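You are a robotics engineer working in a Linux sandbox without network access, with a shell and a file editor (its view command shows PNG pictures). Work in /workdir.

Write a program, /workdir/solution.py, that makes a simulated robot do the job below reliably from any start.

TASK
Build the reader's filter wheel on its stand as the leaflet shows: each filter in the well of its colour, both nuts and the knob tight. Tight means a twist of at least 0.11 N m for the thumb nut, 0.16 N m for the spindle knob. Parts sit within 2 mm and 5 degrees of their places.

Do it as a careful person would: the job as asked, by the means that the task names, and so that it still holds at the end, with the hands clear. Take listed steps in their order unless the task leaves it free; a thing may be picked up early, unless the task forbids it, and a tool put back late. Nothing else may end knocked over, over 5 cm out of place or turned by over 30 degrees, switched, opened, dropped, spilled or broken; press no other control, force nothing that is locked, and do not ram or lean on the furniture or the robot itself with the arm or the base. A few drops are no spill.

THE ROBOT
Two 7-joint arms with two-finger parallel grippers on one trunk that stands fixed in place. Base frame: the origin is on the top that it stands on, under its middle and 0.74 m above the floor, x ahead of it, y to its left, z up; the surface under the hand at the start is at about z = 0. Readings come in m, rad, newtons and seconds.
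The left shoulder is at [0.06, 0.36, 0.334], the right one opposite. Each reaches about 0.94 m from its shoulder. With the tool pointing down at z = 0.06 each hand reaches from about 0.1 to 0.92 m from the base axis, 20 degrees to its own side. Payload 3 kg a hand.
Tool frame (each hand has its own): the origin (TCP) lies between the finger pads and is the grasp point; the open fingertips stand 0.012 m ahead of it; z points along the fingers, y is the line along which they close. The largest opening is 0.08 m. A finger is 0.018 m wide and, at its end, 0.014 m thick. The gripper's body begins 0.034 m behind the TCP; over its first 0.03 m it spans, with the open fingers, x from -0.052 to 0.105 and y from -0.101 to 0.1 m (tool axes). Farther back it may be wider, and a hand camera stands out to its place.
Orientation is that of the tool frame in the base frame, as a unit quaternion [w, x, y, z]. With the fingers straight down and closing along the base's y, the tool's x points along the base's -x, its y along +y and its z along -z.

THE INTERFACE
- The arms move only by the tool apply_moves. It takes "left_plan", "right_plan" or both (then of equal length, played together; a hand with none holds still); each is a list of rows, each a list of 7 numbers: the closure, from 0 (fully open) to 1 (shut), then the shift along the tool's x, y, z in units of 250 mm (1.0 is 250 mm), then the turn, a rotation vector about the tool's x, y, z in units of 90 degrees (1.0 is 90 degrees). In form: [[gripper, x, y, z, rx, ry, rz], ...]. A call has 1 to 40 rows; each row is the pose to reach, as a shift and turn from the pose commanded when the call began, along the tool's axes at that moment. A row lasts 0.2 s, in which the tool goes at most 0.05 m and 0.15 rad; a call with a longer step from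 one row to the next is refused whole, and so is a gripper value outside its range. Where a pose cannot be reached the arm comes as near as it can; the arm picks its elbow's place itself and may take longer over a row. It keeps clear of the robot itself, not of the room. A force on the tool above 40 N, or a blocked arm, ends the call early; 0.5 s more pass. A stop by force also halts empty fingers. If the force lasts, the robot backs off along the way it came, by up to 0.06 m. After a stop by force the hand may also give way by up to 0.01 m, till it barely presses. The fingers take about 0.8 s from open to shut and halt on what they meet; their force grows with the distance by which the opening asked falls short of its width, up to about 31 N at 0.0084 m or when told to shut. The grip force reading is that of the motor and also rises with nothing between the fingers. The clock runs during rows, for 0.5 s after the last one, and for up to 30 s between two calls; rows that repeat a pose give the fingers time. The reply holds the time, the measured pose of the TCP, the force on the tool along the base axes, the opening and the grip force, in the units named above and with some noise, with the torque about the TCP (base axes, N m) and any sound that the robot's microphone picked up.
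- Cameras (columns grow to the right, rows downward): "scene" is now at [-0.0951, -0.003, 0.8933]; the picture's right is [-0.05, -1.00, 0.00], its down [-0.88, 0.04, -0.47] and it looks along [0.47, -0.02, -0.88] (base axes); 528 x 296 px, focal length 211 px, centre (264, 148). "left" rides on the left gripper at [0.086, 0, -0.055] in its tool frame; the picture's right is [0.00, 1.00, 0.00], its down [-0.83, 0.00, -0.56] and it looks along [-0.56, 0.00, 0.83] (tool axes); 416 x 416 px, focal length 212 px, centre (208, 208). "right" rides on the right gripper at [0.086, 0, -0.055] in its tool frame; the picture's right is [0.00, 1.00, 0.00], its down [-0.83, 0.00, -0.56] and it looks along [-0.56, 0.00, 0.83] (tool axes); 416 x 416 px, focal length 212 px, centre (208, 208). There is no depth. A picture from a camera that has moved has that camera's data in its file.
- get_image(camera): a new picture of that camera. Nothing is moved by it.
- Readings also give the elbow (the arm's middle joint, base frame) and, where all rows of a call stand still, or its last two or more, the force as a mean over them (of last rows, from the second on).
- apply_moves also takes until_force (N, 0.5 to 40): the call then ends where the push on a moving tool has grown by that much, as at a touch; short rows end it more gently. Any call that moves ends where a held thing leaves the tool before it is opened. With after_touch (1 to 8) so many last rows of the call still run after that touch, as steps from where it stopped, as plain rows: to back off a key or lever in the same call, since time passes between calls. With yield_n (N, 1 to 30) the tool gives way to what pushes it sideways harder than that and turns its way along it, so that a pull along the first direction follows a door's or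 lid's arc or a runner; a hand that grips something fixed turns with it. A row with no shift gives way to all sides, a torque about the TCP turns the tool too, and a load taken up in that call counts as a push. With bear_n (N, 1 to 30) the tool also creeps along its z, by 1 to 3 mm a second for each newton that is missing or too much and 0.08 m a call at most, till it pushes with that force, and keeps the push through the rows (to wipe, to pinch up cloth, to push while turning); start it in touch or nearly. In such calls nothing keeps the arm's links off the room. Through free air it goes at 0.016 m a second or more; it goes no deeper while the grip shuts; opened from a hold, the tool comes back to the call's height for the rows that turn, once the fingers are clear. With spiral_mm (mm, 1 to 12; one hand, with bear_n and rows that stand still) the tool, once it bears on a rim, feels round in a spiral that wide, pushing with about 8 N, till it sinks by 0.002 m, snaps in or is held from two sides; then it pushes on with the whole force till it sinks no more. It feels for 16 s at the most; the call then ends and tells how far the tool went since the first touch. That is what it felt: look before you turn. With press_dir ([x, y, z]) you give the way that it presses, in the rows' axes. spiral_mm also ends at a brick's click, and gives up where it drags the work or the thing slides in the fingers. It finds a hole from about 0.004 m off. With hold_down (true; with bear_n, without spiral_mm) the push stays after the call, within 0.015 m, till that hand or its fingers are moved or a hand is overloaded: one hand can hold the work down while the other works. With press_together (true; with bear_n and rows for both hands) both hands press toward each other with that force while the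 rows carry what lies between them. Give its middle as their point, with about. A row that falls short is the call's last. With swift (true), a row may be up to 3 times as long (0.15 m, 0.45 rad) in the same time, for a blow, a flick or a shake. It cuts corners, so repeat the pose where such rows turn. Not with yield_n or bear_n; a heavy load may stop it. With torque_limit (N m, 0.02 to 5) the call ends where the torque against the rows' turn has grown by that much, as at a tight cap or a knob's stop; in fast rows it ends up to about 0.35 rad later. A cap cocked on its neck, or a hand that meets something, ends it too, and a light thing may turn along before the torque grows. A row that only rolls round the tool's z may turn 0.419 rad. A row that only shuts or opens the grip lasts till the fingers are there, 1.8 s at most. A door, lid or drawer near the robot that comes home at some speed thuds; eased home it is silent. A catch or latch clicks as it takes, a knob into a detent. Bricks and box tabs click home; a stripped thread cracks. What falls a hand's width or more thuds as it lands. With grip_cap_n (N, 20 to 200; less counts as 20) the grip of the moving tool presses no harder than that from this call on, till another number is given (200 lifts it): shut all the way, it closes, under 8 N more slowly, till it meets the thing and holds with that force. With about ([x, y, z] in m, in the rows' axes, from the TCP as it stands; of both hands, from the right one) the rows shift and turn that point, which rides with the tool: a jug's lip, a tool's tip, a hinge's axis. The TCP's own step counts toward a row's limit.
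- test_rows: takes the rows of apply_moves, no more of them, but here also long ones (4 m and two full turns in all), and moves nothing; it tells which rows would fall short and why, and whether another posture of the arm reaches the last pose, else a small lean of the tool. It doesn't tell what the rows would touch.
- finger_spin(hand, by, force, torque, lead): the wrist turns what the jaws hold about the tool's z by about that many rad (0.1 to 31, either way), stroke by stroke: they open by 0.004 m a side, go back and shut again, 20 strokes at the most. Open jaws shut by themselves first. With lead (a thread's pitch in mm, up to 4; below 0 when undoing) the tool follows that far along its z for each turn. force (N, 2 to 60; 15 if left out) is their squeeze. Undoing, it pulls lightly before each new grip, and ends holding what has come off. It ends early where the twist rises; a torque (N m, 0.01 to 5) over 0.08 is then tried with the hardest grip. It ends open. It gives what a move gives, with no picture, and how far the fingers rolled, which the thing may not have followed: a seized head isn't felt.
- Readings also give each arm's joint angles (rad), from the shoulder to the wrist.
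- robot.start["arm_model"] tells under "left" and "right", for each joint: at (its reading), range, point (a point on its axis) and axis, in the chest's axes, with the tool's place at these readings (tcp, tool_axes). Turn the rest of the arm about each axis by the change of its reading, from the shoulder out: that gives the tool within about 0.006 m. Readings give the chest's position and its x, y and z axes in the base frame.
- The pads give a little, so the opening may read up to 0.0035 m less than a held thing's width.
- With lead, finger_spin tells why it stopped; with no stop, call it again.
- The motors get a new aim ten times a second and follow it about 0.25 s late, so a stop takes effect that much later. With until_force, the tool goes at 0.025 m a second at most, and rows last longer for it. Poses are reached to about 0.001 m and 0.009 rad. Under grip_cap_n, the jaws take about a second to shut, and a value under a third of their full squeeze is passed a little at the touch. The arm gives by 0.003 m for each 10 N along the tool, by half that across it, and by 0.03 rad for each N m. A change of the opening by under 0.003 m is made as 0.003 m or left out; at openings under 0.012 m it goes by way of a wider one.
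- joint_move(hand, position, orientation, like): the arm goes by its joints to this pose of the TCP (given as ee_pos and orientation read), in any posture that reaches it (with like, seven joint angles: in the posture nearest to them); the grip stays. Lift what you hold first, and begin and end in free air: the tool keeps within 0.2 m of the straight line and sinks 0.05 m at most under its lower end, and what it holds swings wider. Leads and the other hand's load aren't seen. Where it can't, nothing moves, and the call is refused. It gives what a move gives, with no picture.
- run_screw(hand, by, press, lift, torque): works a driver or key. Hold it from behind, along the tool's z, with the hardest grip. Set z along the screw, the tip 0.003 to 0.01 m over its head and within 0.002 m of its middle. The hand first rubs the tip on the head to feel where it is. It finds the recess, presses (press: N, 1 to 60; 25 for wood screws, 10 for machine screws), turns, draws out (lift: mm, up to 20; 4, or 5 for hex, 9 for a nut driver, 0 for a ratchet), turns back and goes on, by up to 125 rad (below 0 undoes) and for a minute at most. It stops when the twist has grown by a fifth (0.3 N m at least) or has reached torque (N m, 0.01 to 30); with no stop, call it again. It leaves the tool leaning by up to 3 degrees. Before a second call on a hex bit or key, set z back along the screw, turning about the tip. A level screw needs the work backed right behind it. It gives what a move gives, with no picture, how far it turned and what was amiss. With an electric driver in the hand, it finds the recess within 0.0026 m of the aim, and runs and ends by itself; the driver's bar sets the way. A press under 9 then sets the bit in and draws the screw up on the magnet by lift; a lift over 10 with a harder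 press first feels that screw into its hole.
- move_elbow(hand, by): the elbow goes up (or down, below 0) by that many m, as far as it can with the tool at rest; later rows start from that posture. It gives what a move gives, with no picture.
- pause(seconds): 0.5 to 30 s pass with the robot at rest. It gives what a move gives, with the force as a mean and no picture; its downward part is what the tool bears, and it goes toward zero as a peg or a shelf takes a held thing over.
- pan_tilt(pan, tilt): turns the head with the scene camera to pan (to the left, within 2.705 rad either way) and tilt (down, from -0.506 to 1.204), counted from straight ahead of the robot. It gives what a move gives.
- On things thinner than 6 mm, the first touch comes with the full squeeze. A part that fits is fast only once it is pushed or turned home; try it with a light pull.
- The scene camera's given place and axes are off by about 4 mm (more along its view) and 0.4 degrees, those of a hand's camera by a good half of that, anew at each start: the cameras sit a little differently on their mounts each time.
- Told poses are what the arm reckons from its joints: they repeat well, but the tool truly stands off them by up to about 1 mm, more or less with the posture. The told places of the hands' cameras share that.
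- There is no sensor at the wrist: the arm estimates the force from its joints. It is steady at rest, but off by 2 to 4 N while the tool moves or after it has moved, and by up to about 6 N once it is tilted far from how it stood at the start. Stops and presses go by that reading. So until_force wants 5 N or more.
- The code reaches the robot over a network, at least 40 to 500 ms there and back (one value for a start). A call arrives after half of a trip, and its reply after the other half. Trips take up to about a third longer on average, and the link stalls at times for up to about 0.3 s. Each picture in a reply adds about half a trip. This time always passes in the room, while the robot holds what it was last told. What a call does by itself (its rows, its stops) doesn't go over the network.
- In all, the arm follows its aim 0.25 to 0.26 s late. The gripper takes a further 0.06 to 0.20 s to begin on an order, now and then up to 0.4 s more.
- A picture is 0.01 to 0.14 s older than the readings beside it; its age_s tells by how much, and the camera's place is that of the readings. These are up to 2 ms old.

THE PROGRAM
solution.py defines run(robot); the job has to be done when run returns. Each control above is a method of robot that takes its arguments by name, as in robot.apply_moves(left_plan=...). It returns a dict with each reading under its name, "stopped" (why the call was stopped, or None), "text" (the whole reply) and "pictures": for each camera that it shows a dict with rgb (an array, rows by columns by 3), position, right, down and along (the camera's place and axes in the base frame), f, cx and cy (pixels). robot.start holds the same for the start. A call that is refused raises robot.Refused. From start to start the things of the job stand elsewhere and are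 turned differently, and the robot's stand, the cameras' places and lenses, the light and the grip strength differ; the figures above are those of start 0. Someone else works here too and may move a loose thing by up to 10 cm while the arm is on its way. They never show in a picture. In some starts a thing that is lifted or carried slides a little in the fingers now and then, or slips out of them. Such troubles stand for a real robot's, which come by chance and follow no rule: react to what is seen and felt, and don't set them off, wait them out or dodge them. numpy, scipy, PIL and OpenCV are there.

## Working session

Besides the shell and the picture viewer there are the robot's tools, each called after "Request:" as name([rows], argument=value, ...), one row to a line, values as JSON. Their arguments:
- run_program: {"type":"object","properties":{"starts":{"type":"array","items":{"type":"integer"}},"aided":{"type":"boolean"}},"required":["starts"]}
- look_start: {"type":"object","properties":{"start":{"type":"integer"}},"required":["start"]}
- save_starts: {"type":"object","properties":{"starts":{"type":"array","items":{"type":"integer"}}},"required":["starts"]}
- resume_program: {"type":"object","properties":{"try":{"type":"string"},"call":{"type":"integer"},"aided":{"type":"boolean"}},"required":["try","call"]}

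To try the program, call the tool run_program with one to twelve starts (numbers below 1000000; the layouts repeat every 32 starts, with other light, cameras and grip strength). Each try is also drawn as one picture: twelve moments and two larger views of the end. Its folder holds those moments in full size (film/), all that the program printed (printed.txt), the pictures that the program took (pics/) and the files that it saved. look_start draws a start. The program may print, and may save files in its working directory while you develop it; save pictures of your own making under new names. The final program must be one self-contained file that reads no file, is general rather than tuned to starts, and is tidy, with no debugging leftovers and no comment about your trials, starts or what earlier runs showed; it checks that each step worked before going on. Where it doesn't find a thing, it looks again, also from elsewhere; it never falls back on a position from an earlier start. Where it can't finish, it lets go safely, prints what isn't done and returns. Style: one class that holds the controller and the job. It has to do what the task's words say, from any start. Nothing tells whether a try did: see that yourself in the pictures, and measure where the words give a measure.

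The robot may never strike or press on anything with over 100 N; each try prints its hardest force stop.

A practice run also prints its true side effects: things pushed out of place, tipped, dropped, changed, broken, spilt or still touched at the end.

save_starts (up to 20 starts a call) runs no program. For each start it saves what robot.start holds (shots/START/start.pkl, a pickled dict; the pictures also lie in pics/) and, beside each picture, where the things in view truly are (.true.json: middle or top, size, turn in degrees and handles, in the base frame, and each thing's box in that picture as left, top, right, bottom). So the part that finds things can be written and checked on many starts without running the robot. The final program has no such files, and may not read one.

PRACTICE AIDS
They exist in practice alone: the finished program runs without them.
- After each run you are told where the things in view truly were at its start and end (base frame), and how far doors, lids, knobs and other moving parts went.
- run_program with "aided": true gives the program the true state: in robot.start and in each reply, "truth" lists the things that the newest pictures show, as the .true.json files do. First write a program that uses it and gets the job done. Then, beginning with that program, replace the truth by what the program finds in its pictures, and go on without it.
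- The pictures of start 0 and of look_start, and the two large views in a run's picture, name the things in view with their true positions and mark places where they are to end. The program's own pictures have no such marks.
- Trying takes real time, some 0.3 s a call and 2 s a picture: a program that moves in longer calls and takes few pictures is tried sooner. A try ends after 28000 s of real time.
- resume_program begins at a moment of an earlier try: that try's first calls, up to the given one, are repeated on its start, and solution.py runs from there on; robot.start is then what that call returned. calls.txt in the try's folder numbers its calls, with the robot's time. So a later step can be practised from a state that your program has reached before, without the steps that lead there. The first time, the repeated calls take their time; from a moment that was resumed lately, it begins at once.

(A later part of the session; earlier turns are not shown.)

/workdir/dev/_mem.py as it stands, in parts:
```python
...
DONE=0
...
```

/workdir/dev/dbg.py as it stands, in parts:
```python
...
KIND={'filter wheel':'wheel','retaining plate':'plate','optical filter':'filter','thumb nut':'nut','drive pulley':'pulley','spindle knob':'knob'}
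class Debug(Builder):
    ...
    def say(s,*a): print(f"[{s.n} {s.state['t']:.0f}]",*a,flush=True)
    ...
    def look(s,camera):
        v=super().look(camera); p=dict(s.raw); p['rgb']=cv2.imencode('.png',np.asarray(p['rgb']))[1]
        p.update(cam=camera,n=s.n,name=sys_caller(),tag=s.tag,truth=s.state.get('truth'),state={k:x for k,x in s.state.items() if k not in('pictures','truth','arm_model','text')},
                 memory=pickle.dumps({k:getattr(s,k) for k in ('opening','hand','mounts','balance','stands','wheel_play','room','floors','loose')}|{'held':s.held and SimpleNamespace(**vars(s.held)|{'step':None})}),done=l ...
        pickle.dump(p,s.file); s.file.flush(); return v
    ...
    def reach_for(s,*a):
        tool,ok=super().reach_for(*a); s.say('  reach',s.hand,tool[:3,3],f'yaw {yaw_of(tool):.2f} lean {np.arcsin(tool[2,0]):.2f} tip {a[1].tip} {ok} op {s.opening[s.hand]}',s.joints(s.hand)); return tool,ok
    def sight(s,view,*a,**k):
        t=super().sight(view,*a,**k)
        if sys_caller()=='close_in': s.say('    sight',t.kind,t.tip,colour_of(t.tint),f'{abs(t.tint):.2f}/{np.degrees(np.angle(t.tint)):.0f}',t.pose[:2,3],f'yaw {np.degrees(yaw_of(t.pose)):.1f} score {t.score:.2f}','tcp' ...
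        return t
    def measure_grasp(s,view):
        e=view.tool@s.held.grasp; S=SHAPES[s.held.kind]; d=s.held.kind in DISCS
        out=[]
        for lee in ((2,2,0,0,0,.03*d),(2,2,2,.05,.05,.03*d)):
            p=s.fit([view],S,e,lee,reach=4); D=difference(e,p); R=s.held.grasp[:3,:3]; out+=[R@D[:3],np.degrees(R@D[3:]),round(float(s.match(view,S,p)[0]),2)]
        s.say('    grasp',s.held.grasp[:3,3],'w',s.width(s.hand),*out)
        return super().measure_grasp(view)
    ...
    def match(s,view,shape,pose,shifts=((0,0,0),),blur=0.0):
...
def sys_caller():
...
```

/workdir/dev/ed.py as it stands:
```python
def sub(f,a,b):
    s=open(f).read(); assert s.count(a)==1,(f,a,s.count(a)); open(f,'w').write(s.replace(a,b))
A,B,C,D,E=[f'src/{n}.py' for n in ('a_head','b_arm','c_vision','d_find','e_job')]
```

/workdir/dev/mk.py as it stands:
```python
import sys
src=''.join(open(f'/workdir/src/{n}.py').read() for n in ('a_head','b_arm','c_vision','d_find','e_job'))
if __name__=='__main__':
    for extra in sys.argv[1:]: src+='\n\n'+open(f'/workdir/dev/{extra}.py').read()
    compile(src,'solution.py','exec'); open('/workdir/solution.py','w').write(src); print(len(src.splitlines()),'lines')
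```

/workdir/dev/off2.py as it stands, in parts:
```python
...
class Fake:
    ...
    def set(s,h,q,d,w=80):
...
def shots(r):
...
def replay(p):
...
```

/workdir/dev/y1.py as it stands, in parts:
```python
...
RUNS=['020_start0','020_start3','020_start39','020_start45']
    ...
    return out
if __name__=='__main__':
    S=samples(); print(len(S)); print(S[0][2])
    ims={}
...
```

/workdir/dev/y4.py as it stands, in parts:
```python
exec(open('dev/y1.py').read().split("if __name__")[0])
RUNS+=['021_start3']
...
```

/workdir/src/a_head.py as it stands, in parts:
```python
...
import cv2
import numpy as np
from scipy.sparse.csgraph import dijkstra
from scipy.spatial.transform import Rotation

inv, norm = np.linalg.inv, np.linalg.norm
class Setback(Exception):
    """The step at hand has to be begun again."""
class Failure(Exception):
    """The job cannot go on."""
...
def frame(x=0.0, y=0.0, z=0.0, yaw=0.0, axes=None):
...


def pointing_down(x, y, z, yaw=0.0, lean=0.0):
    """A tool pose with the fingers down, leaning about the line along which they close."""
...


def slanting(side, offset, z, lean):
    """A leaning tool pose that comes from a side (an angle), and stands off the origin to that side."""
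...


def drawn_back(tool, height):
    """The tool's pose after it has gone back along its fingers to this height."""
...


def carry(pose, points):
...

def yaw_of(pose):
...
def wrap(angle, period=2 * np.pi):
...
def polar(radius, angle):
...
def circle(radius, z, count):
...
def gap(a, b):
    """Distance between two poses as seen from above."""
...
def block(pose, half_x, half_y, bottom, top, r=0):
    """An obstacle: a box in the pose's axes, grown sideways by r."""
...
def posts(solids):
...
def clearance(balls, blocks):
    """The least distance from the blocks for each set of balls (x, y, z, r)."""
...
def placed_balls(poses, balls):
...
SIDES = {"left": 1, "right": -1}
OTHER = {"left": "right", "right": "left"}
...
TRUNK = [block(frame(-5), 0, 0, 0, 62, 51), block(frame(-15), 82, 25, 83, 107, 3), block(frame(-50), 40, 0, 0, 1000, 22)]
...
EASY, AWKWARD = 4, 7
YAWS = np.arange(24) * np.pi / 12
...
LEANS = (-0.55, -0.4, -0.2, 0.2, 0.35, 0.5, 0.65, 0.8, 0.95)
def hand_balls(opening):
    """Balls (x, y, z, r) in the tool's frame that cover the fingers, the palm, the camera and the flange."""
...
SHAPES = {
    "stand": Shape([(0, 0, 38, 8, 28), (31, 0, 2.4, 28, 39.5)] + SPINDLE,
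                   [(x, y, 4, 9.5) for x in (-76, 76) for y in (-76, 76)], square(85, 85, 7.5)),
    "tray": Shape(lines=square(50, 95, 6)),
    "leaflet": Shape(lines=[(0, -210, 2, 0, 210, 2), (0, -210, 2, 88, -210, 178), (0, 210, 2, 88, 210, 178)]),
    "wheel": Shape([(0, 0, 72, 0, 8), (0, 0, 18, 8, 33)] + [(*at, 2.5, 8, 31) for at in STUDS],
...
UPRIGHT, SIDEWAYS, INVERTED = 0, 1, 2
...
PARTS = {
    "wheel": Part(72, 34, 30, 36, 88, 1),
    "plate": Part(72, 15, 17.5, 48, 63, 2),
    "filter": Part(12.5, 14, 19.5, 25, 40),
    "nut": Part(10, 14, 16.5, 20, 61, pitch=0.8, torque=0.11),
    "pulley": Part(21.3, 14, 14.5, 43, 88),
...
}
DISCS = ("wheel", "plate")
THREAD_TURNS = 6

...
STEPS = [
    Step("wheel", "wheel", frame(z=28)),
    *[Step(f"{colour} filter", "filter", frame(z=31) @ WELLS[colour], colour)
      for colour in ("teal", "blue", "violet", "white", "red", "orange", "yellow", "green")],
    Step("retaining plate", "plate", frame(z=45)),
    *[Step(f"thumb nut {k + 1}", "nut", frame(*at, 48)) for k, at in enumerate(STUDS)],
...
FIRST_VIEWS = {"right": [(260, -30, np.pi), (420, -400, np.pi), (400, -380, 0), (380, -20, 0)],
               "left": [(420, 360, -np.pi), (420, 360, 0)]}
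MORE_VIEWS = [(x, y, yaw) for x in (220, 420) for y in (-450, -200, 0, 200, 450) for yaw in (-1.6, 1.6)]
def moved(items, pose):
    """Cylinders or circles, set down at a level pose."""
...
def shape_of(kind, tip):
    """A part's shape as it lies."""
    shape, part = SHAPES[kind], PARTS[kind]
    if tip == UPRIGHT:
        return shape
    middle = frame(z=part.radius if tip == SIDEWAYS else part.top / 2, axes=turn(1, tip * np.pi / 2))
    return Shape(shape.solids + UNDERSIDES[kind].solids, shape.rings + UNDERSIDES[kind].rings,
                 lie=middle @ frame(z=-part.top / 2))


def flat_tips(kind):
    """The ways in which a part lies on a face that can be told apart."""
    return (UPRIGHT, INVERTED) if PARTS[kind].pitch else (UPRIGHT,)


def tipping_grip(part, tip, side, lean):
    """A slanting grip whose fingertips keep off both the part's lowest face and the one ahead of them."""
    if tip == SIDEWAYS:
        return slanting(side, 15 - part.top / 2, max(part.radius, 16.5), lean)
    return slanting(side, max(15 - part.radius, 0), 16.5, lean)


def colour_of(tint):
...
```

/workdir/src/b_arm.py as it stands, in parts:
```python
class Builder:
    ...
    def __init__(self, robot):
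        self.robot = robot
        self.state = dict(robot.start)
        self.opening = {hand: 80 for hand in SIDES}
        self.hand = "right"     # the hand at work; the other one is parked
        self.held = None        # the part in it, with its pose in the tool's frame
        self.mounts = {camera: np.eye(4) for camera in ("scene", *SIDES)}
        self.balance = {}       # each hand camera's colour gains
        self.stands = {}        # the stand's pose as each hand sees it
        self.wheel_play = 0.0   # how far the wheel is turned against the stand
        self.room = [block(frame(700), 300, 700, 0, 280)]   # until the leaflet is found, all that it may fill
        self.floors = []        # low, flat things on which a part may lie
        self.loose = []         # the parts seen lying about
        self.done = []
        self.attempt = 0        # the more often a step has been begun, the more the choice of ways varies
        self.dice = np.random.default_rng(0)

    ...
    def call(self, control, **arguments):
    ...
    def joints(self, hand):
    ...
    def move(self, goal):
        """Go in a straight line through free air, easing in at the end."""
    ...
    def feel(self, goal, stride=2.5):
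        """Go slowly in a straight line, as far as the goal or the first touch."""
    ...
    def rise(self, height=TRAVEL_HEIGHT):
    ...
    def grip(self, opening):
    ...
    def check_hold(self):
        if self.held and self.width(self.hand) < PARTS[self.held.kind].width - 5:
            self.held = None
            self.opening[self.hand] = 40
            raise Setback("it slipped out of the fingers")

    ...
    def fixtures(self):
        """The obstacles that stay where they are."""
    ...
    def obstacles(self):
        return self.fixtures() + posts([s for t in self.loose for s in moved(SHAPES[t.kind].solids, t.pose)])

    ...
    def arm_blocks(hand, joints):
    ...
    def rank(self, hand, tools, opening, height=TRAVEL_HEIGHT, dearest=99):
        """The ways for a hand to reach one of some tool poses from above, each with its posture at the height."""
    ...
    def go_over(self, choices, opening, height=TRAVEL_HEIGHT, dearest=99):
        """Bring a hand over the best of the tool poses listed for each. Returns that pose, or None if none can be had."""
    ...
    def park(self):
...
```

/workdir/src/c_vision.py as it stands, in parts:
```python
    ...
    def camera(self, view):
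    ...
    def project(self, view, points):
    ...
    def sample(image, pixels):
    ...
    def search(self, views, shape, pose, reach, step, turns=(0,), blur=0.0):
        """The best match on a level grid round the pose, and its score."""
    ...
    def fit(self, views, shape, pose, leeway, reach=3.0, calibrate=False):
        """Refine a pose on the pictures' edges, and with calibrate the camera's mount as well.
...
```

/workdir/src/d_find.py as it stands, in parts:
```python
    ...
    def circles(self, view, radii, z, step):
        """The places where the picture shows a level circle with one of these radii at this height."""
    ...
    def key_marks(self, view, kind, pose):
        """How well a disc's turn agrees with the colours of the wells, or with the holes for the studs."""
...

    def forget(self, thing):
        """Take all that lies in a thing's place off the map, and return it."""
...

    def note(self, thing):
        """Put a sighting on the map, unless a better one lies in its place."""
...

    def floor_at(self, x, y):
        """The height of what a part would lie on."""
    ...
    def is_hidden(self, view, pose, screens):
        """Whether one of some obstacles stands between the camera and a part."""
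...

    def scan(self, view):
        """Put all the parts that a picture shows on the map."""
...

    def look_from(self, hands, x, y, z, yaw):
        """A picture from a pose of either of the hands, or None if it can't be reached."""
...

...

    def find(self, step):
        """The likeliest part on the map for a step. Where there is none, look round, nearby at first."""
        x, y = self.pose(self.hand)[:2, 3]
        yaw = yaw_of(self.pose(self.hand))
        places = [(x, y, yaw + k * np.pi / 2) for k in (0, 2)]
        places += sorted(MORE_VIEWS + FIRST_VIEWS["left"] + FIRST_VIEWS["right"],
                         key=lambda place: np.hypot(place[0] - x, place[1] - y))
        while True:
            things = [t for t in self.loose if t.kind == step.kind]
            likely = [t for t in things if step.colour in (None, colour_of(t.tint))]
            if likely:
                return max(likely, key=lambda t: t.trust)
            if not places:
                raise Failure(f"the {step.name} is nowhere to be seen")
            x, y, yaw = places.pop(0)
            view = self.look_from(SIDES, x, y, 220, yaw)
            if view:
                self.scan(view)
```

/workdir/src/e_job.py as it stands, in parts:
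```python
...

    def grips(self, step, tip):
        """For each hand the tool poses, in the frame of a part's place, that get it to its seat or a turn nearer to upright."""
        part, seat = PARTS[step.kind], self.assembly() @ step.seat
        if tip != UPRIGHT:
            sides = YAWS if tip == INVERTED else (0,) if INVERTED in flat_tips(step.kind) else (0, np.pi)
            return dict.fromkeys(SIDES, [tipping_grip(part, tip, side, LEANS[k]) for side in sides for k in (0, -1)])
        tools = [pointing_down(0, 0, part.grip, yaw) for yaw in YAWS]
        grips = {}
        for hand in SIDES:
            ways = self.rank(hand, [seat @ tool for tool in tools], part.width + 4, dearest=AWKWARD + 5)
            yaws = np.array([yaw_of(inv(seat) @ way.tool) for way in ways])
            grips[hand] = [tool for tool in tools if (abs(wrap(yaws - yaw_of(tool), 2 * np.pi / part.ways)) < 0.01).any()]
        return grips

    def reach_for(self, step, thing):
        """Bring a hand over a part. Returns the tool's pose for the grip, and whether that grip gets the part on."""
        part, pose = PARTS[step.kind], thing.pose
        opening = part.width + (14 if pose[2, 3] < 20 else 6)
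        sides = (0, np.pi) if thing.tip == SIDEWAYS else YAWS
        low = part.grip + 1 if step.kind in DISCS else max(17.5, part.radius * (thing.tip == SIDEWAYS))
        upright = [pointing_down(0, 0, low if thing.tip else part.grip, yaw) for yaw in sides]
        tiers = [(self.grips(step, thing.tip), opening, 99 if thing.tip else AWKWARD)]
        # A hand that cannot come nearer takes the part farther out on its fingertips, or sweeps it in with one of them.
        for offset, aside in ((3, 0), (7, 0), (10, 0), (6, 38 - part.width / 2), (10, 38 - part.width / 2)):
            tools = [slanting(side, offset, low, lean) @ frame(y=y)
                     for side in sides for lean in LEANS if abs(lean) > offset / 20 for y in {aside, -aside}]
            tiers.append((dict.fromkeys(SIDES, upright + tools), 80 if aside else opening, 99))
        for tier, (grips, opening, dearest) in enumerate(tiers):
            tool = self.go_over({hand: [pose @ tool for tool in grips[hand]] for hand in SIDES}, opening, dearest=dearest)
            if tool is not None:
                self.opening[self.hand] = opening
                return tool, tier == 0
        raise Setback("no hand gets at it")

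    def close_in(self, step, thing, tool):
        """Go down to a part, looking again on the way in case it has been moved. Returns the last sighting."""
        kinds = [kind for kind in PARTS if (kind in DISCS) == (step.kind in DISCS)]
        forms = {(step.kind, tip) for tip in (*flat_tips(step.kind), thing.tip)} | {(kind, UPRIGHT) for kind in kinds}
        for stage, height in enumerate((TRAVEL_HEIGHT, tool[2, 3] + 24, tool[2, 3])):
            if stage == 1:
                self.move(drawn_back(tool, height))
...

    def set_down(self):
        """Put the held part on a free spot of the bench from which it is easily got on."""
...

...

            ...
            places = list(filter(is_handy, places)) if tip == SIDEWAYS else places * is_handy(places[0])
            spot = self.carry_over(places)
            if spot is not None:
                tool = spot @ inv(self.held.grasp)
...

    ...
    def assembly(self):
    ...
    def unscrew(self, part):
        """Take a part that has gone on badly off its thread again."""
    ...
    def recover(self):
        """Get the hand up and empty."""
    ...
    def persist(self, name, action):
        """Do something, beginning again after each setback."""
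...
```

```bash
cd /workdir && cp -r src /tmp/src_020 && python3 - <<'EOF'
exec(open('dev/ed.py').read())
s=open(A).read()
a=s.index('def flat_tips'); b=s.index('def tipping_grip')
s=s[:a]+'''def fallen_forms(kind):
    """The ways for a part to lie that its edges tell apart."""
    return [(kind, tip) for tip in (UPRIGHT, SIDEWAYS, INVERTED) if tip != INVERTED or PARTS[kind].pitch]


def opening_at(place, width):
    """How wide the jaws open round a part: on the assembly there is little room."""
    return width + (14 if place[2, 3] < 20 else 4.5)


'''+s[b:]
s=s.replace('''DISCS = ("wheel", "plate")
''','''DISCS, SMALL = ("wheel", "plate"), ("filter", "nut", "pulley", "knob")
''')
s=s.replace('import numpy as np\n','import numpy as np\nfrom scipy.ndimage import gaussian_filter1d\n')
s+='''

def may_be(step, thing):
    """Whether a sighting has the kind and the colour of a step's part."""
    return thing.kind == step.kind and step.colour in (None, colour_of(thing.tint))
'''
open(A,'w').write(s)

sub(B,'''        self.done = []
''','''        self.fallen = set()     # the kinds and colours of the parts that may have fallen over
        self.done = []
''')
sub(B,'''        if self.held and self.width(self.hand) < PARTS[self.held.kind].width - 5:
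            self.held = None
''','''        if self.held and self.width(self.hand) < self.held.width - 5:
            self.fallen.add((self.held.kind, self.held.step.colour))
            self.held = None
''')

s=open(D).read()
a=s.index('    def sight('); b=s.index('    def forget(')
s=s[:a]+'''    def wall(self, view, pose, heights):
        """Rows of points on the side of a small part's wall that faces the camera, for a radius of 1."""
        eye = carry(inv(pose), self.camera(view)[:3, 3])
        x, y = polar(1, np.arctan2(eye[1], eye[0]) + np.radians(np.arange(-60, 61, 2)))
        return np.stack(np.broadcast_arrays(x, y, np.array(heights)[:, None]), -1)

    def body_tint(self, view, kind, pose):
        """The colour of a small part's wall or of its rim, whichever is stronger."""
        r, top = PARTS[kind].radius, PARTS[kind].top
        bands = self.wall(view, pose, [0.6 * top])[0] * (r, r, 1), circle(r - 1.5, top, 32)
        return max((self.tint(view, carry(pose, band)) for band in bands), key=abs)

    def label_side(self, view, pose):
        """Above 0 where the print on a filter's wall shows in the upper half, as it does on an upright one."""
        rows = self.wall(view, pose, [4, 5, 6, 8, 9, 10]) * (12.5, 12.5, 1)
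        halves = self.sample(view.tone, self.project(view, carry(pose, rows))).reshape(2, 3, -1, 3).mean((1, 3))
        strokes = gaussian_filter1d(halves, 0.5) - gaussian_filter1d(halves, 3)
        return np.diff(strokes[:, 3:-3].var(1))[0]

    def sight(self, views, forms, guess, reach=6, turn_known=False):
        """The part in one of these forms (kind, tip) that best fits some pictures near a pose."""
        def refined(shape, pose, turns):
            pose = self.fit(views, shape, pose, (3, 3, 3 * (len(views) > 1), 0, 0, 0.1 * turns), reach=2.0)
            return np.mean([self.match(view, shape, pose)[0] for view in views]), pose

        found = []
        for kind, tip in forms:
            shape, turns = shape_of(kind, tip), kind in DISCS or tip == SIDEWAYS
            grid = (2, YAWS if tip else np.radians(np.arange(-21, 22, 3)), 1.0) if turns else (1,)
            found.append((*refined(shape, self.search(views, shape, guess, reach, *grid)[0], turns), kind, tip, shape))
        score, pose, kind, tip, shape = max(found, key=lambda item: item[0])
        tint = 0j
        if kind in SMALL:
            tint = max((self.body_tint(view, kind, pose @ shape.lie) for view in views), key=abs)
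        elif not turn_known:
            turned = (pose @ frame(yaw=yaw) for yaw in YAWS[::3])
            score, pose = refined(shape, max(turned, key=lambda p: self.key_marks(views[0], kind, p)), True)
        distance = norm(pose[:3, 3] - self.camera(views[0])[:3, 3])
        return SimpleNamespace(kind=kind, tip=tip, pose=pose, tint=tint, score=score, trust=score - distance / 1000)

'''+s[b:]
a=s.index('    def forget('); b=s.index('    def note(')
s=s[:a]+'''    def rivals(self, thing):
        """What the map has in a thing's place."""
        return [t for t in self.loose if gap(t.pose, thing.pose) < PARTS[thing.kind].radius + PARTS[t.kind].radius - 3
                and abs(t.tip + thing.tip) < 9]

    def forget(self, thing):
        """Take all that lies in a thing's place off the map, and return it."""
        there = self.rivals(thing)
        self.loose = [t for t in self.loose if not any(t is rival for rival in there)]
        return there

'''.replace('''
                and abs(t.tip + thing.tip) < 9]''',']')+s[b:]
a=s.index('    def scan('); b=s.index('    def look_from(')
s=s[:a]+'''    def spots(self, view, radii, z, small):
        """The places where a picture shows something round that may be a loose part."""
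        eye, other = self.camera(view)[:3, 3], OTHER[view.camera]
        screens = self.fixtures() + self.arm_blocks(other, view.joints[other])
        screens += [post for t in self.loose if small and t.kind in DISCS for post in bulk(t)]
        places = []
        for x, y in self.circles(view, radii, z, 1.25 if small else 3):
            floor = self.floor_at(x, y)
            places.append(frame(*(x, y) + (eye[:2] - (x, y)) * floor / (eye[2] - z), floor))
        return [place for place in places if place[0, 3] > -40 and not self.is_hidden(view, place, screens)]

    def scan(self, view):
        """Put all the upright parts that a picture shows on the map."""
        for kinds, z in ((DISCS, 4), (SMALL, 14)):
            for place in self.spots(view, [PARTS[kind].radius for kind in kinds], z, kinds == SMALL):
                thing = self.sight([view], [(kind, UPRIGHT) for kind in kinds], place)
                if thing.score > 0.58:
                    self.note(thing)

    def hunt(self, view, step):
        """What in a picture may be a step's part after a fall, on the bench or on the assembly."""
        r = PARTS[step.kind].radius
        radii, deck = (0.6 * r, 0.8 * r, r), 36 if step.kind == "filter" else 48
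        seats = [self.assembly() @ done.seat for done in self.done if done.kind == step.kind]
        on_deck = [frame(x, y, deck) for x, y in self.circles(view, radii, deck + r, 1.25)]
        on_deck = [p for p in on_deck if gap(p, self.assembly()) < 72 and all(gap(p, seat) > r for seat in seats)]
        colours = ("orange", "yellow") if step.kind == "nut" else (step.colour or "white",)
        things = [self.sight([view], fallen_forms(step.kind), p, 10) for p in self.spots(view, radii, r, True) + on_deck]
        return [thing for thing in things
                if colour_of(thing.tint) in colours and thing.score > (0.55 if "white" in colours else 0.38)
                and all(rival.trust < thing.trust for rival in self.rivals(thing))]

    def inspect(self, step, thing):
        """Look from all sides at what may be a fallen part. Returns how that lies, or None if it isn't there."""
        views = []
        for yaw in YAWS[::6]:
            tools = [thing.pose @ pointing_down(0, 0, z, yaw + swing, lean)
                     for z in (40, 70) for swing in (-0.5, 0, 0.5) for lean in (-0.3, 0, 0.5)]
            tool = self.go_over(dict.fromkeys(SIDES, tools), 60)
            if tool is not None:
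                self.opening[self.hand] = 60
                self.move(tool)
                views.append(self.look(self.hand))
                self.rise()
        views = [view for view in views if not self.is_hidden(view, thing.pose, TRUNK)]
        if not views:
            return thing
        forms = fallen_forms(step.kind) + [(kind, UPRIGHT) for kind in SMALL if kind != step.kind]
        seen = max((self.sight(views, forms, frame(z=z) @ thing.pose, 14) for z in (0, -4, 4)), key=lambda t: t.score)
        if not may_be(step, seen) or seen.score < 0.4:
            if seen.score > 0.58:
                self.note(seen)
            return None
        if step.kind == "filter" and seen.tip == UPRIGHT and sum(self.label_side(view, seen.pose) for view in views) < 0:
            seen.tip = INVERTED
        # Where both ends look alike, the top is taken to be where it was thought to be.
        if not PARTS[step.kind].pitch and seen.pose[:2, 0] @ thing.pose[:2, 0] < 0:
            seen.pose = seen.pose @ frame(yaw=np.pi)
        return seen

'''+s[b:]
a=s.index('    def find(')
s=s[:a]+'''    def find(self, step):
        """Take the likeliest part for a step off the map. Where there is none, look round, nearby at first."""
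        tool = self.pose(self.hand)
        places = [(*tool[:2, 3], yaw_of(tool) + swing) for swing in (0, np.pi)]
        places += sorted(MORE_VIEWS + FIRST_VIEWS["left"] + FIRST_VIEWS["right"], key=lambda p: norm(p[:2] - tool[:2, 3]))
        fallen = step.kind in SMALL and (step.kind, step.colour) in self.fallen
        suspects, blanks = [], []
        while True:
            likely = [t for t in self.loose + suspects if may_be(step, t) and all(gap(t.pose, p) > 10 for p in blanks)]
            if likely:
                thing = max(likely, key=lambda t: t.trust)
                self.forget(thing)
                blanks.append(thing.pose)
                thing = self.inspect(step, thing) if fallen else thing
                if thing:
                    return thing
            elif places:
                x, y, yaw = places.pop(0)
                view = self.look_from(SIDES, x, y, 220, yaw)
                if view:
                    self.scan(view)
                    suspects += self.hunt(view, step) if fallen else []
            elif (step.kind, step.colour) in self.fallen:
                raise Failure(f"the {step.name} is nowhere to be seen")
            else:
                self.fallen.add((step.kind, step.colour))
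                raise Setback("it is not seen standing anywhere")
'''
open(D,'w').write(s)

sub(A,'''def fallen_forms(kind):''','''def bulk(thing):
    """The obstacles that stand for a loose part."""
    if thing.tip == SIDEWAYS:
        r = PARTS[thing.kind].radius
        return [block(thing.pose, PARTS[thing.kind].top / 2, r, 0, 2 * r)]
    return posts(moved(SHAPES[thing.kind].solids, thing.pose))


def fallen_forms(kind):''')
sub(A,'''    shape, part = SHAPES[kind], PARTS[kind]
''','''    shape, part = SHAPES[kind], PARTS[kind]
''')
sub(B,'posts([s for t in self.loose for s in moved(SHAPES[t.kind].solids, t.pose)])','[post for thing in self.loose for post in bulk(thing)]')

s=open(E).read()
a=s.index('    def grips('); b=s.index('    def set_down(')
s=s[:a]+'''    def grips(self, step, tip):
        """For each hand the grips, in the frame of a part's place, that get it to its seat or nearer to upright."""
        part, seat = PARTS[step.kind], self.assembly() @ step.seat
        if tip != UPRIGHT:
            sides = YAWS if tip == INVERTED else (0,)
            return dict.fromkeys(SIDES, [tipping_grip(part, tip, side, LEANS[k]) for side in sides for k in (0, -1)])
        tools = [pointing_down(0, 0, part.grip, yaw) for yaw in YAWS]
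        period = 2 * np.pi / part.ways
        grips = {}
        for hand in SIDES:
            ways = self.rank(hand, [seat @ tool for tool in tools], opening_at(seat, part.width), dearest=AWKWARD + 5)
            yaws = np.array([yaw_of(inv(seat) @ way.tool) for way in ways])
            grips[hand] = [tool for tool in tools if (abs(wrap(yaws - yaw_of(tool), period)) < 0.01).any()]
        return grips

    def other_grips(self, thing):
        """Sets of grips that only serve to fetch a part, each with the part's width between the jaws and their opening.

        A hand that cannot come nearer takes the part farther out on its fingertips, or sweeps it in with one of them.
        """
        part, holds = PARTS[thing.kind], [(YAWS, PARTS[thing.kind].width)]
        low = part.grip + 1 if thing.kind in DISCS else 17.5
        if thing.tip == SIDEWAYS:
            holds, low = [(YAWS[::12], part.width), (YAWS[6::12], part.top)], max(low, part.radius)
        for offset, play in ((3, None), (7, None), (10, None), (3, 5), (6, 80), (10, 80)):
            for sides, width in holds:
                opening = min(width + play, 80) if play else opening_at(thing.pose, width)
                aside = 38 - width / 2 if opening == 80 else 0
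                tools = [pointing_down(0, 0, low if thing.tip else part.grip, side) for side in sides]
                tools += [slanting(side, offset, low, lean) @ frame(y=y)
                          for side in sides for lean in LEANS if abs(lean) > offset / 20 for y in {aside, -aside}]
                yield tools, width, opening

    def reach_for(self, step, thing):
        """Bring a hand over a part. Returns the grip, the part's width in it, and whether it gets the part on."""
        width = PARTS[step.kind].width
        tiers = [(self.grips(step, thing.tip), width, opening_at(thing.pose, width))]
        tiers += [(dict.fromkeys(SIDES, tools), *sizes) for tools, *sizes in self.other_grips(thing)]
        for tier, (grips, width, opening) in enumerate(tiers):
            choices = {hand: [thing.pose @ tool for tool in tools] for hand, tools in grips.items()}
            tool = self.go_over(choices, opening, dearest=99 if tier or thing.tip else AWKWARD)
            if tool is not None:
                self.opening[self.hand] = opening
                return tool, width, tier == 0
        raise Setback("no hand gets at it")

    def look_again(self, step, thing, stage):
        """A fresh sighting of the upright part that the hand is coming down to, where the camera has a view of it."""
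        view = self.look(self.hand)
        if self.camera(view)[2, 3] < thing.pose[2, 3] + 50 or self.is_hidden(view, thing.pose, TRUNK):
            return thing
        kinds = [step.kind] if stage == 2 else DISCS if step.kind in DISCS else SMALL
        seen = self.sight([view], [(kind, UPRIGHT) for kind in kinds], thing.pose, turn_known=stage > 0)
        if seen.score < 0.35 or gap(seen.pose, thing.pose) > (3 if stage == 2 else 7):
            self.scan(view)
            raise Setback("it is not where it was")
        seen.tint = max(seen.tint, thing.tint, key=abs)
        if not may_be(step, seen):
            self.note(seen)
            raise Setback("from nearby it is another part")
        if stage == 0:
            self.scan(view)
            self.forget(seen)
        return seen

    def close_in(self, step, thing, tool):
        """Go down to a part in stages, in case it has been moved. Returns the last sighting."""
        for stage in range(3):
            if stage == 1:
                if clearance(placed_balls(tool[None], hand_balls(self.opening[self.hand])), self.obstacles()) < 0.5:
                    self.note(thing)
                    raise Setback("something is in the way")
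                self.move(drawn_back(tool, tool[2, 3] + 24))
            elif stage == 2:
                self.feel(tool, stride=5)
            if thing.tip == UPRIGHT:
                before, thing = thing, self.look_again(step, thing, stage)
                tool = frame(*thing.pose[:2, 3] - before.pose[:2, 3]) @ tool
        if abs(self.pose(self.hand)[2, 3] - tool[2, 3]) > 2:
            self.note(thing)
            raise Setback("the fingers met something")
        return thing

    def pick(self, step):
        """Take a step's part and lift it."""
        thing, part = self.find(step), PARTS[step.kind]
        tool, width, suited = self.reach_for(step, thing)
        thing = self.close_in(step, thing, tool)
        grasp, tip, opening = inv(self.pose(self.hand)) @ thing.pose, thing.tip, self.opening[self.hand]
        grasp[1, 3] = 0
        self.grip(0)
        if abs(self.width(self.hand) - width + 1) > 2.5:
            self.grip(opening)
            self.fallen.add((step.kind, step.colour))
            raise Setback("the fingers did not get it")
        if part.pitch and tip == UPRIGHT and thing.pose[2, 3] > 20:
            self.unscrew(part)
        if tip != UPRIGHT and suited:
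            tip -= 1
            grasp = inv(tipping_grip(part, tip, np.pi, LEANS[0 if tool[2, 0] > 0 else -1]))
        self.held = SimpleNamespace(step=step, kind=step.kind, tip=tip, tint=thing.tint, width=width, grasp=grasp)
        self.rise()

    def carry_over(self, places):
        """Bring the held part over one of some poses. Returns that pose, or None."""
        tools = [place @ inv(self.held.grasp) for place in places]
        tool = self.go_over({self.hand: tools}, opening_at(places[0], self.held.width))
        return None if tool is None else tool @ self.held.grasp

    def release(self):
        """Let go of the held part and go up. Returns a sighting of where it was left."""
        held, self.held = self.held, None
        pose = self.pose(self.hand) @ held.grasp
        self.grip(opening_at(pose, held.width))
        self.rise()
        pose = frame(*pose[:3, 3], yaw_of(pose))
        return SimpleNamespace(kind=held.kind, tip=held.tip, pose=pose, tint=held.tint, trust=1)

'''+s[b:]
s=s.replace('''            spot = self.carry_over(places)
            if spot is not None:''','''            spot = self.carry_over(places) if places else None
            if spot is not None:''')
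open(E,'w').write(s)

sub('dev/dbg.py',"tool,ok=super().reach_for(*a); s.say(","tool,w,ok=super().reach_for(*a); s.say(")
sub('dev/dbg.py',"op {s.opening[s.hand]}',s.joints(s.hand)); return tool,ok","w {w} op {s.opening[s.hand]}',s.joints(s.hand)); return tool,w,ok")
sub('dev/dbg.py',"if sys_caller()=='close_in': s.say('    sight'","if sys_caller()=='look_again': s.say('    sight'")
sub('dev/dbg.py',"'tcp',view.tool[:3,3])","'tcp',view[0].tool[:3,3])")
sub('dev/dbg.py',"'room','floors','loose')}","'room','floors','loose','fallen')}")
sub('dev/dbg.py',"    def measure_grasp(s,view):",'''    def told(s,t):
        if t is None: return 'None'
        T=[u for u in s.state.get('truth') or [] if u['name'] in KIND and np.hypot(*np.array(u['centre'][:2])*1000-t.pose[:2,3])<20]
        return f"{t.kind} tip{t.tip} {colour_of(t.tint)} {t.pose[:3,3].round(1)} yaw {np.degrees(yaw_of(t.pose)):.0f} score {getattr(t,'score',9):.2f} TRUE {[(KIND[u['name']],(np.array(u['centre'])*1000).round().tolist(),u['yaw'],u['tilt']) for u in T]}"
    def hunt(s,view,step):
        t0=time.process_time(); L=super().hunt(view,step); s.say('    hunt',view.tool[:2,3],f'{time.process_time()-t0:.1f}s',*['\\n         '+s.told(t) for t in L]); return L
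    def inspect(s,step,thing):
        s.say('   inspect',s.told(thing)); t=super().inspect(step,thing); s.say('   ->',s.told(t)); return t
    def label_side(s,view,pose):
        r=super().label_side(view,pose); s.say('      label',round(100*float(r),2)); return r
    def measure_grasp(s,view):''')
EOF
python3 dev/mk.py
cat > dev/y9.py <<'EOF'
exec(open('dev/y1.py').read().split('\nif __name__')[0])
# hunt on far views
from types import SimpleNamespace as NS
def colour_in(s,v,t):
    c=np.array(t['centre'])*1000; tip=1 if t['tilt']==90 else 0
    return colour_of(s.sight([v],[('filter',tip)],frame(*c[:2],0)).tint)
for r in RUNS:
  for p in [p for p in shots(r) if p['tag']=='views'][::int(sys.argv[1])]:
    s,v=replay(p); s.done=STEPS[:0]
    T=[t for t in p['truth'] if t['name'] in KIND]
    bad=[t for t in T if t['tilt']>5 or t['centre'][2]>.011 and KIND[t['name']] in SMALL]
    # map as before the falls: only upright things that are truly there
    s.loose=[NS(kind=KIND[t['name']],tip=0,pose=frame(*np.array(t['centre'][:2])*1000,0),tint=0j,trust=.5) for t in T if t not in bad]
    steps={STEPS[10],} if 0 else []
    for t in bad:
        c=np.array(t['centre'])*1000; k=KIND[t['name']]; d=norm(c-s.camera(v)[:3,3]); u=s.project(v,c)
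        if d>380 or u.min()<15 or u.max()>400 or s.sample(v.free,u[None,None])<.9: continue
        col=colour_in(s,v,t) if k=='filter' else None
        step=[q for q in STEPS if q.kind==k and q.colour==col][0]; t0=time.time(); L=sorted(s.hunt(v,step),key=lambda t:-t.trust)
        print(r[9:],p['n'],k,col,t['tilt'],f'd{d:.0f} {time.time()-t0:.1f}s',*[f"{'OK' if norm(x.pose[:2,3]-c[:2])<10 else 'false'}:{x.tip}/{x.score:.2f}"+('' if norm(x.pose[:2,3]-c[:2])<10 else str(x.pose[:3,3].round())) for x in L][:8],len(L),flush=True)
EOF
timeout 550 python3 dev/y9.py 1
```

```text
1283 lines
0 168 filter white 90 d311 2.0s 0
0 171 filter violet 159 d319 4.9s OK:0/0.82 1
0 171 pulley None 90 d254 3.8s OK:1/0.73 1
0 171 knob None 90 d271 4.6s OK:1/0.65 false:0/0.56[ 368. -296.   -0.] 2
0 173 filter violet 159 d283 2.1s OK:0/0.76 1
0 173 pulley None 90 d320 1.6s false:1/0.73[ 311. -368.    7.] 1
0 173 knob None 90 d342 2.5s OK:1/0.72 false:0/0.57[ 362. -294.   -0.] 2
0 175 nut None 90 d314 4.6s false:0/0.86[469.  -3.  -0.] OK:0/0.57 2
0 178 filter white 90 d321 2.6s false:1/0.63[251. -99.   8.] false:1/0.64[249. -21.   8.] OK:1/0.57 3
0 178 filter violet 159 d299 2.6s OK:0/0.65 1
0 180 filter violet 159 d324 3.6s OK:0/0.58 1
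0 183 nut None 90 d316 4.4s false:0/0.91[469.  -3.  -0.] OK:1/0.46 2
0 186 nut None 90 d333 2.9s OK:1/0.45 1
3 175 filter white 180 d292 4.7s OK:0/0.84 false:1/0.58[313.  17.  36.] false:1/0.63[-38.  54.  -0.] 3
3 175 filter blue 90 d375 3.0s OK:1/0.87 OK:1/0.86 2
3 178 filter teal 90 d264 2.7s OK:1/0.60 1
3 178 pulley None 90 d306 2.0s OK:1/0.77 1
3 178 knob None 90 d314 3.0s OK:1/0.73 OK:1/0.73 false:0/0.55[ 479. -363.   -0.] false:0/0.69[231. -66.  -0.] 4
3 180 filter teal 90 d308 1.8s OK:1/0.60 OK:1/0.59 2
3 180 pulley None 90 d252 1.4s OK:1/0.58 1
3 180 knob None 90 d310 2.1s OK:1/0.66 1
3 182 filter violet 180 d334 5.1s OK:0/0.75 1
3 182 knob None 90 d361 5.7s OK:1/0.69 OK:1/0.68 2
3 185 filter white 180 d348 5.2s OK:0/0.83 false:1/0.67[ 289. -269.    7.] false:1/0.68[ 330. -271.    7.] false:1/0.64[ 270. -269.    7.] false:1/0.69[250.  -2.   8.] false:1/0.59[ 260. -111.    7.] false:1/0.61[250. -34.   8.] false:1/0.67[250.  65.   8.] 8
3 185 filter blue 90 d308 5.2s OK:1/0.71 1
3 185 knob None 90 d325 6.8s false:0/0.64[232. -66.  -0.] 1
3 187 filter teal 90 d361 4.4s OK:1/0.89 OK:1/0.88 2
3 187 pulley None 90 d371 2.9s 0
3 187 knob None 90 d286 7.0s OK:1/0.69 OK:0/0.64 2
3 190 filter white 180 d329 3.6s OK:0/0.85 false:1/0.63[327.  44.  36.] false:1/0.61[328.  42.  36.] false:1/0.58[408. 104.   8.] 4
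3 190 filter violet 180 d278 3.7s OK:0/0.79 1
3 193 filter red 180 d327 5.0s OK:0/0.93 1
39 149 knob None 90 d324 4.7s OK:1/0.82 false:1/0.57[ 111. -217.   -0.] 2
39 151 knob None 90 d338 3.1s 0
39 153 filter white 90 d338 6.1s false:1/0.59[341.  14.  36.] 1
39 153 knob None 90 d352 6.2s OK:1/0.71 1
39 156 nut None 180 d304 8.9s OK:0/0.81 1
39 158 filter white 90 d273 6.3s OK:1/0.70 false:1/0.61[   1. -510.   -0.] 2
39 158 knob None 90 d275 4.3s OK:1/0.62 1
39 161 filter white 90 d268 4.3s false:1/0.62[282. -92.   7.] false:1/0.58[329.  45.  36.] false:1/0.56[317.  43.  36.] false:1/0.58[410. 102.   8.] 4
39 164 filter violet 90 d262 3.5s OK:1/0.63 OK:1/0.63 2
45 163 filter white 180 d264 2.3s OK:0/0.82 OK:0/0.62 2
45 166 filter teal 90 d294 5.9s OK:1/0.77 1
45 166 nut None 90 d329 8.5s OK:1/0.73 false:1/0.40[ 439. -357.    0.] 2
45 166 knob None 90 d270 6.4s OK:0/0.65 false:0/0.65[ 427. -302.   -0.] 2
45 168 filter teal 90 d297 4.4s OK:1/0.68 1
45 168 nut None 90 d320 6.2s OK:0/0.65 false:0/0.44[ 446. -359.    0.] 2
45 168 knob None 90 d294 3.7s 0
45 170 filter violet 180 d273 4.4s OK:0/0.70 false:0/0.57[362. -21.  36.] 2
45 170 nut None 90 d363 6.3s false:0/0.86[ 453. -107.   -0.] OK:1/0.66 OK:1/0.65 3
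45 173 nut None 90 d334 4.1s 0
45 175 filter teal 90 d324 2.9s OK:1/0.82 OK:1/0.82 2
45 175 nut None 90 d293 5.1s false:0/0.97[ 455. -108.   -0.] OK:1/0.48 OK:0/0.45 3
45 175 knob None 90 d361 5.9s OK:1/0.80 1
45 178 filter violet 180 d273 4.9s OK:0/0.67 OK:0/0.50 2
```

```bash
cd /workdir && cat > dev/p15.py <<'EOF'
class Drop(Debug):
    def drop(s,step,lean):
        s.say('== drop',step.name); s.tag='drop'
        s.attempt=0; s.pick(step); x,y=s.pose(s.hand)[:2,3]
        s.go_over({s.hand:[pointing_down(x,y,110,yaw,l) for yaw in YAWS for l in (lean,-lean)]},40,110)
        s.fallen.add((step.kind,step.colour)); s.held=None; s.grip(70); s.call('pause',seconds=1); s.rise(200)
    def again(s,step):
        s.tag=step.name
        if not s.held: s.pick(step)
        if s.held.tip!=UPRIGHT or s.held.grasp[2,2]>-0.997: raise Setback('again')
        s.set_down(); s.look(s.hand); s.say('  DONE',s.told(s.loose[-1]))
    def build(s):
        s.persist("survey", s.prepare)
        rng=np.random.default_rng(int(abs(s.stands['left'][0,3])*1000))
        for k in (10,13,4,12,7,1):
            step=STEPS[k]
            try:
                s.drop(step,rng.uniform(.5,.9))
                if k==10: s.loose=[t for t in s.loose if t.kind!='nut']
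                s.persist(step.name,lambda:s.again(step))
            except (Setback,Failure) as e:
                s.say('GIVEN UP',e); s.recover()
        s.park(); s.say('END')
def run(robot):
    Drop(robot).build()
EOF
python3 dev/mk.py dbg p15
```

```text
1380 lines
```

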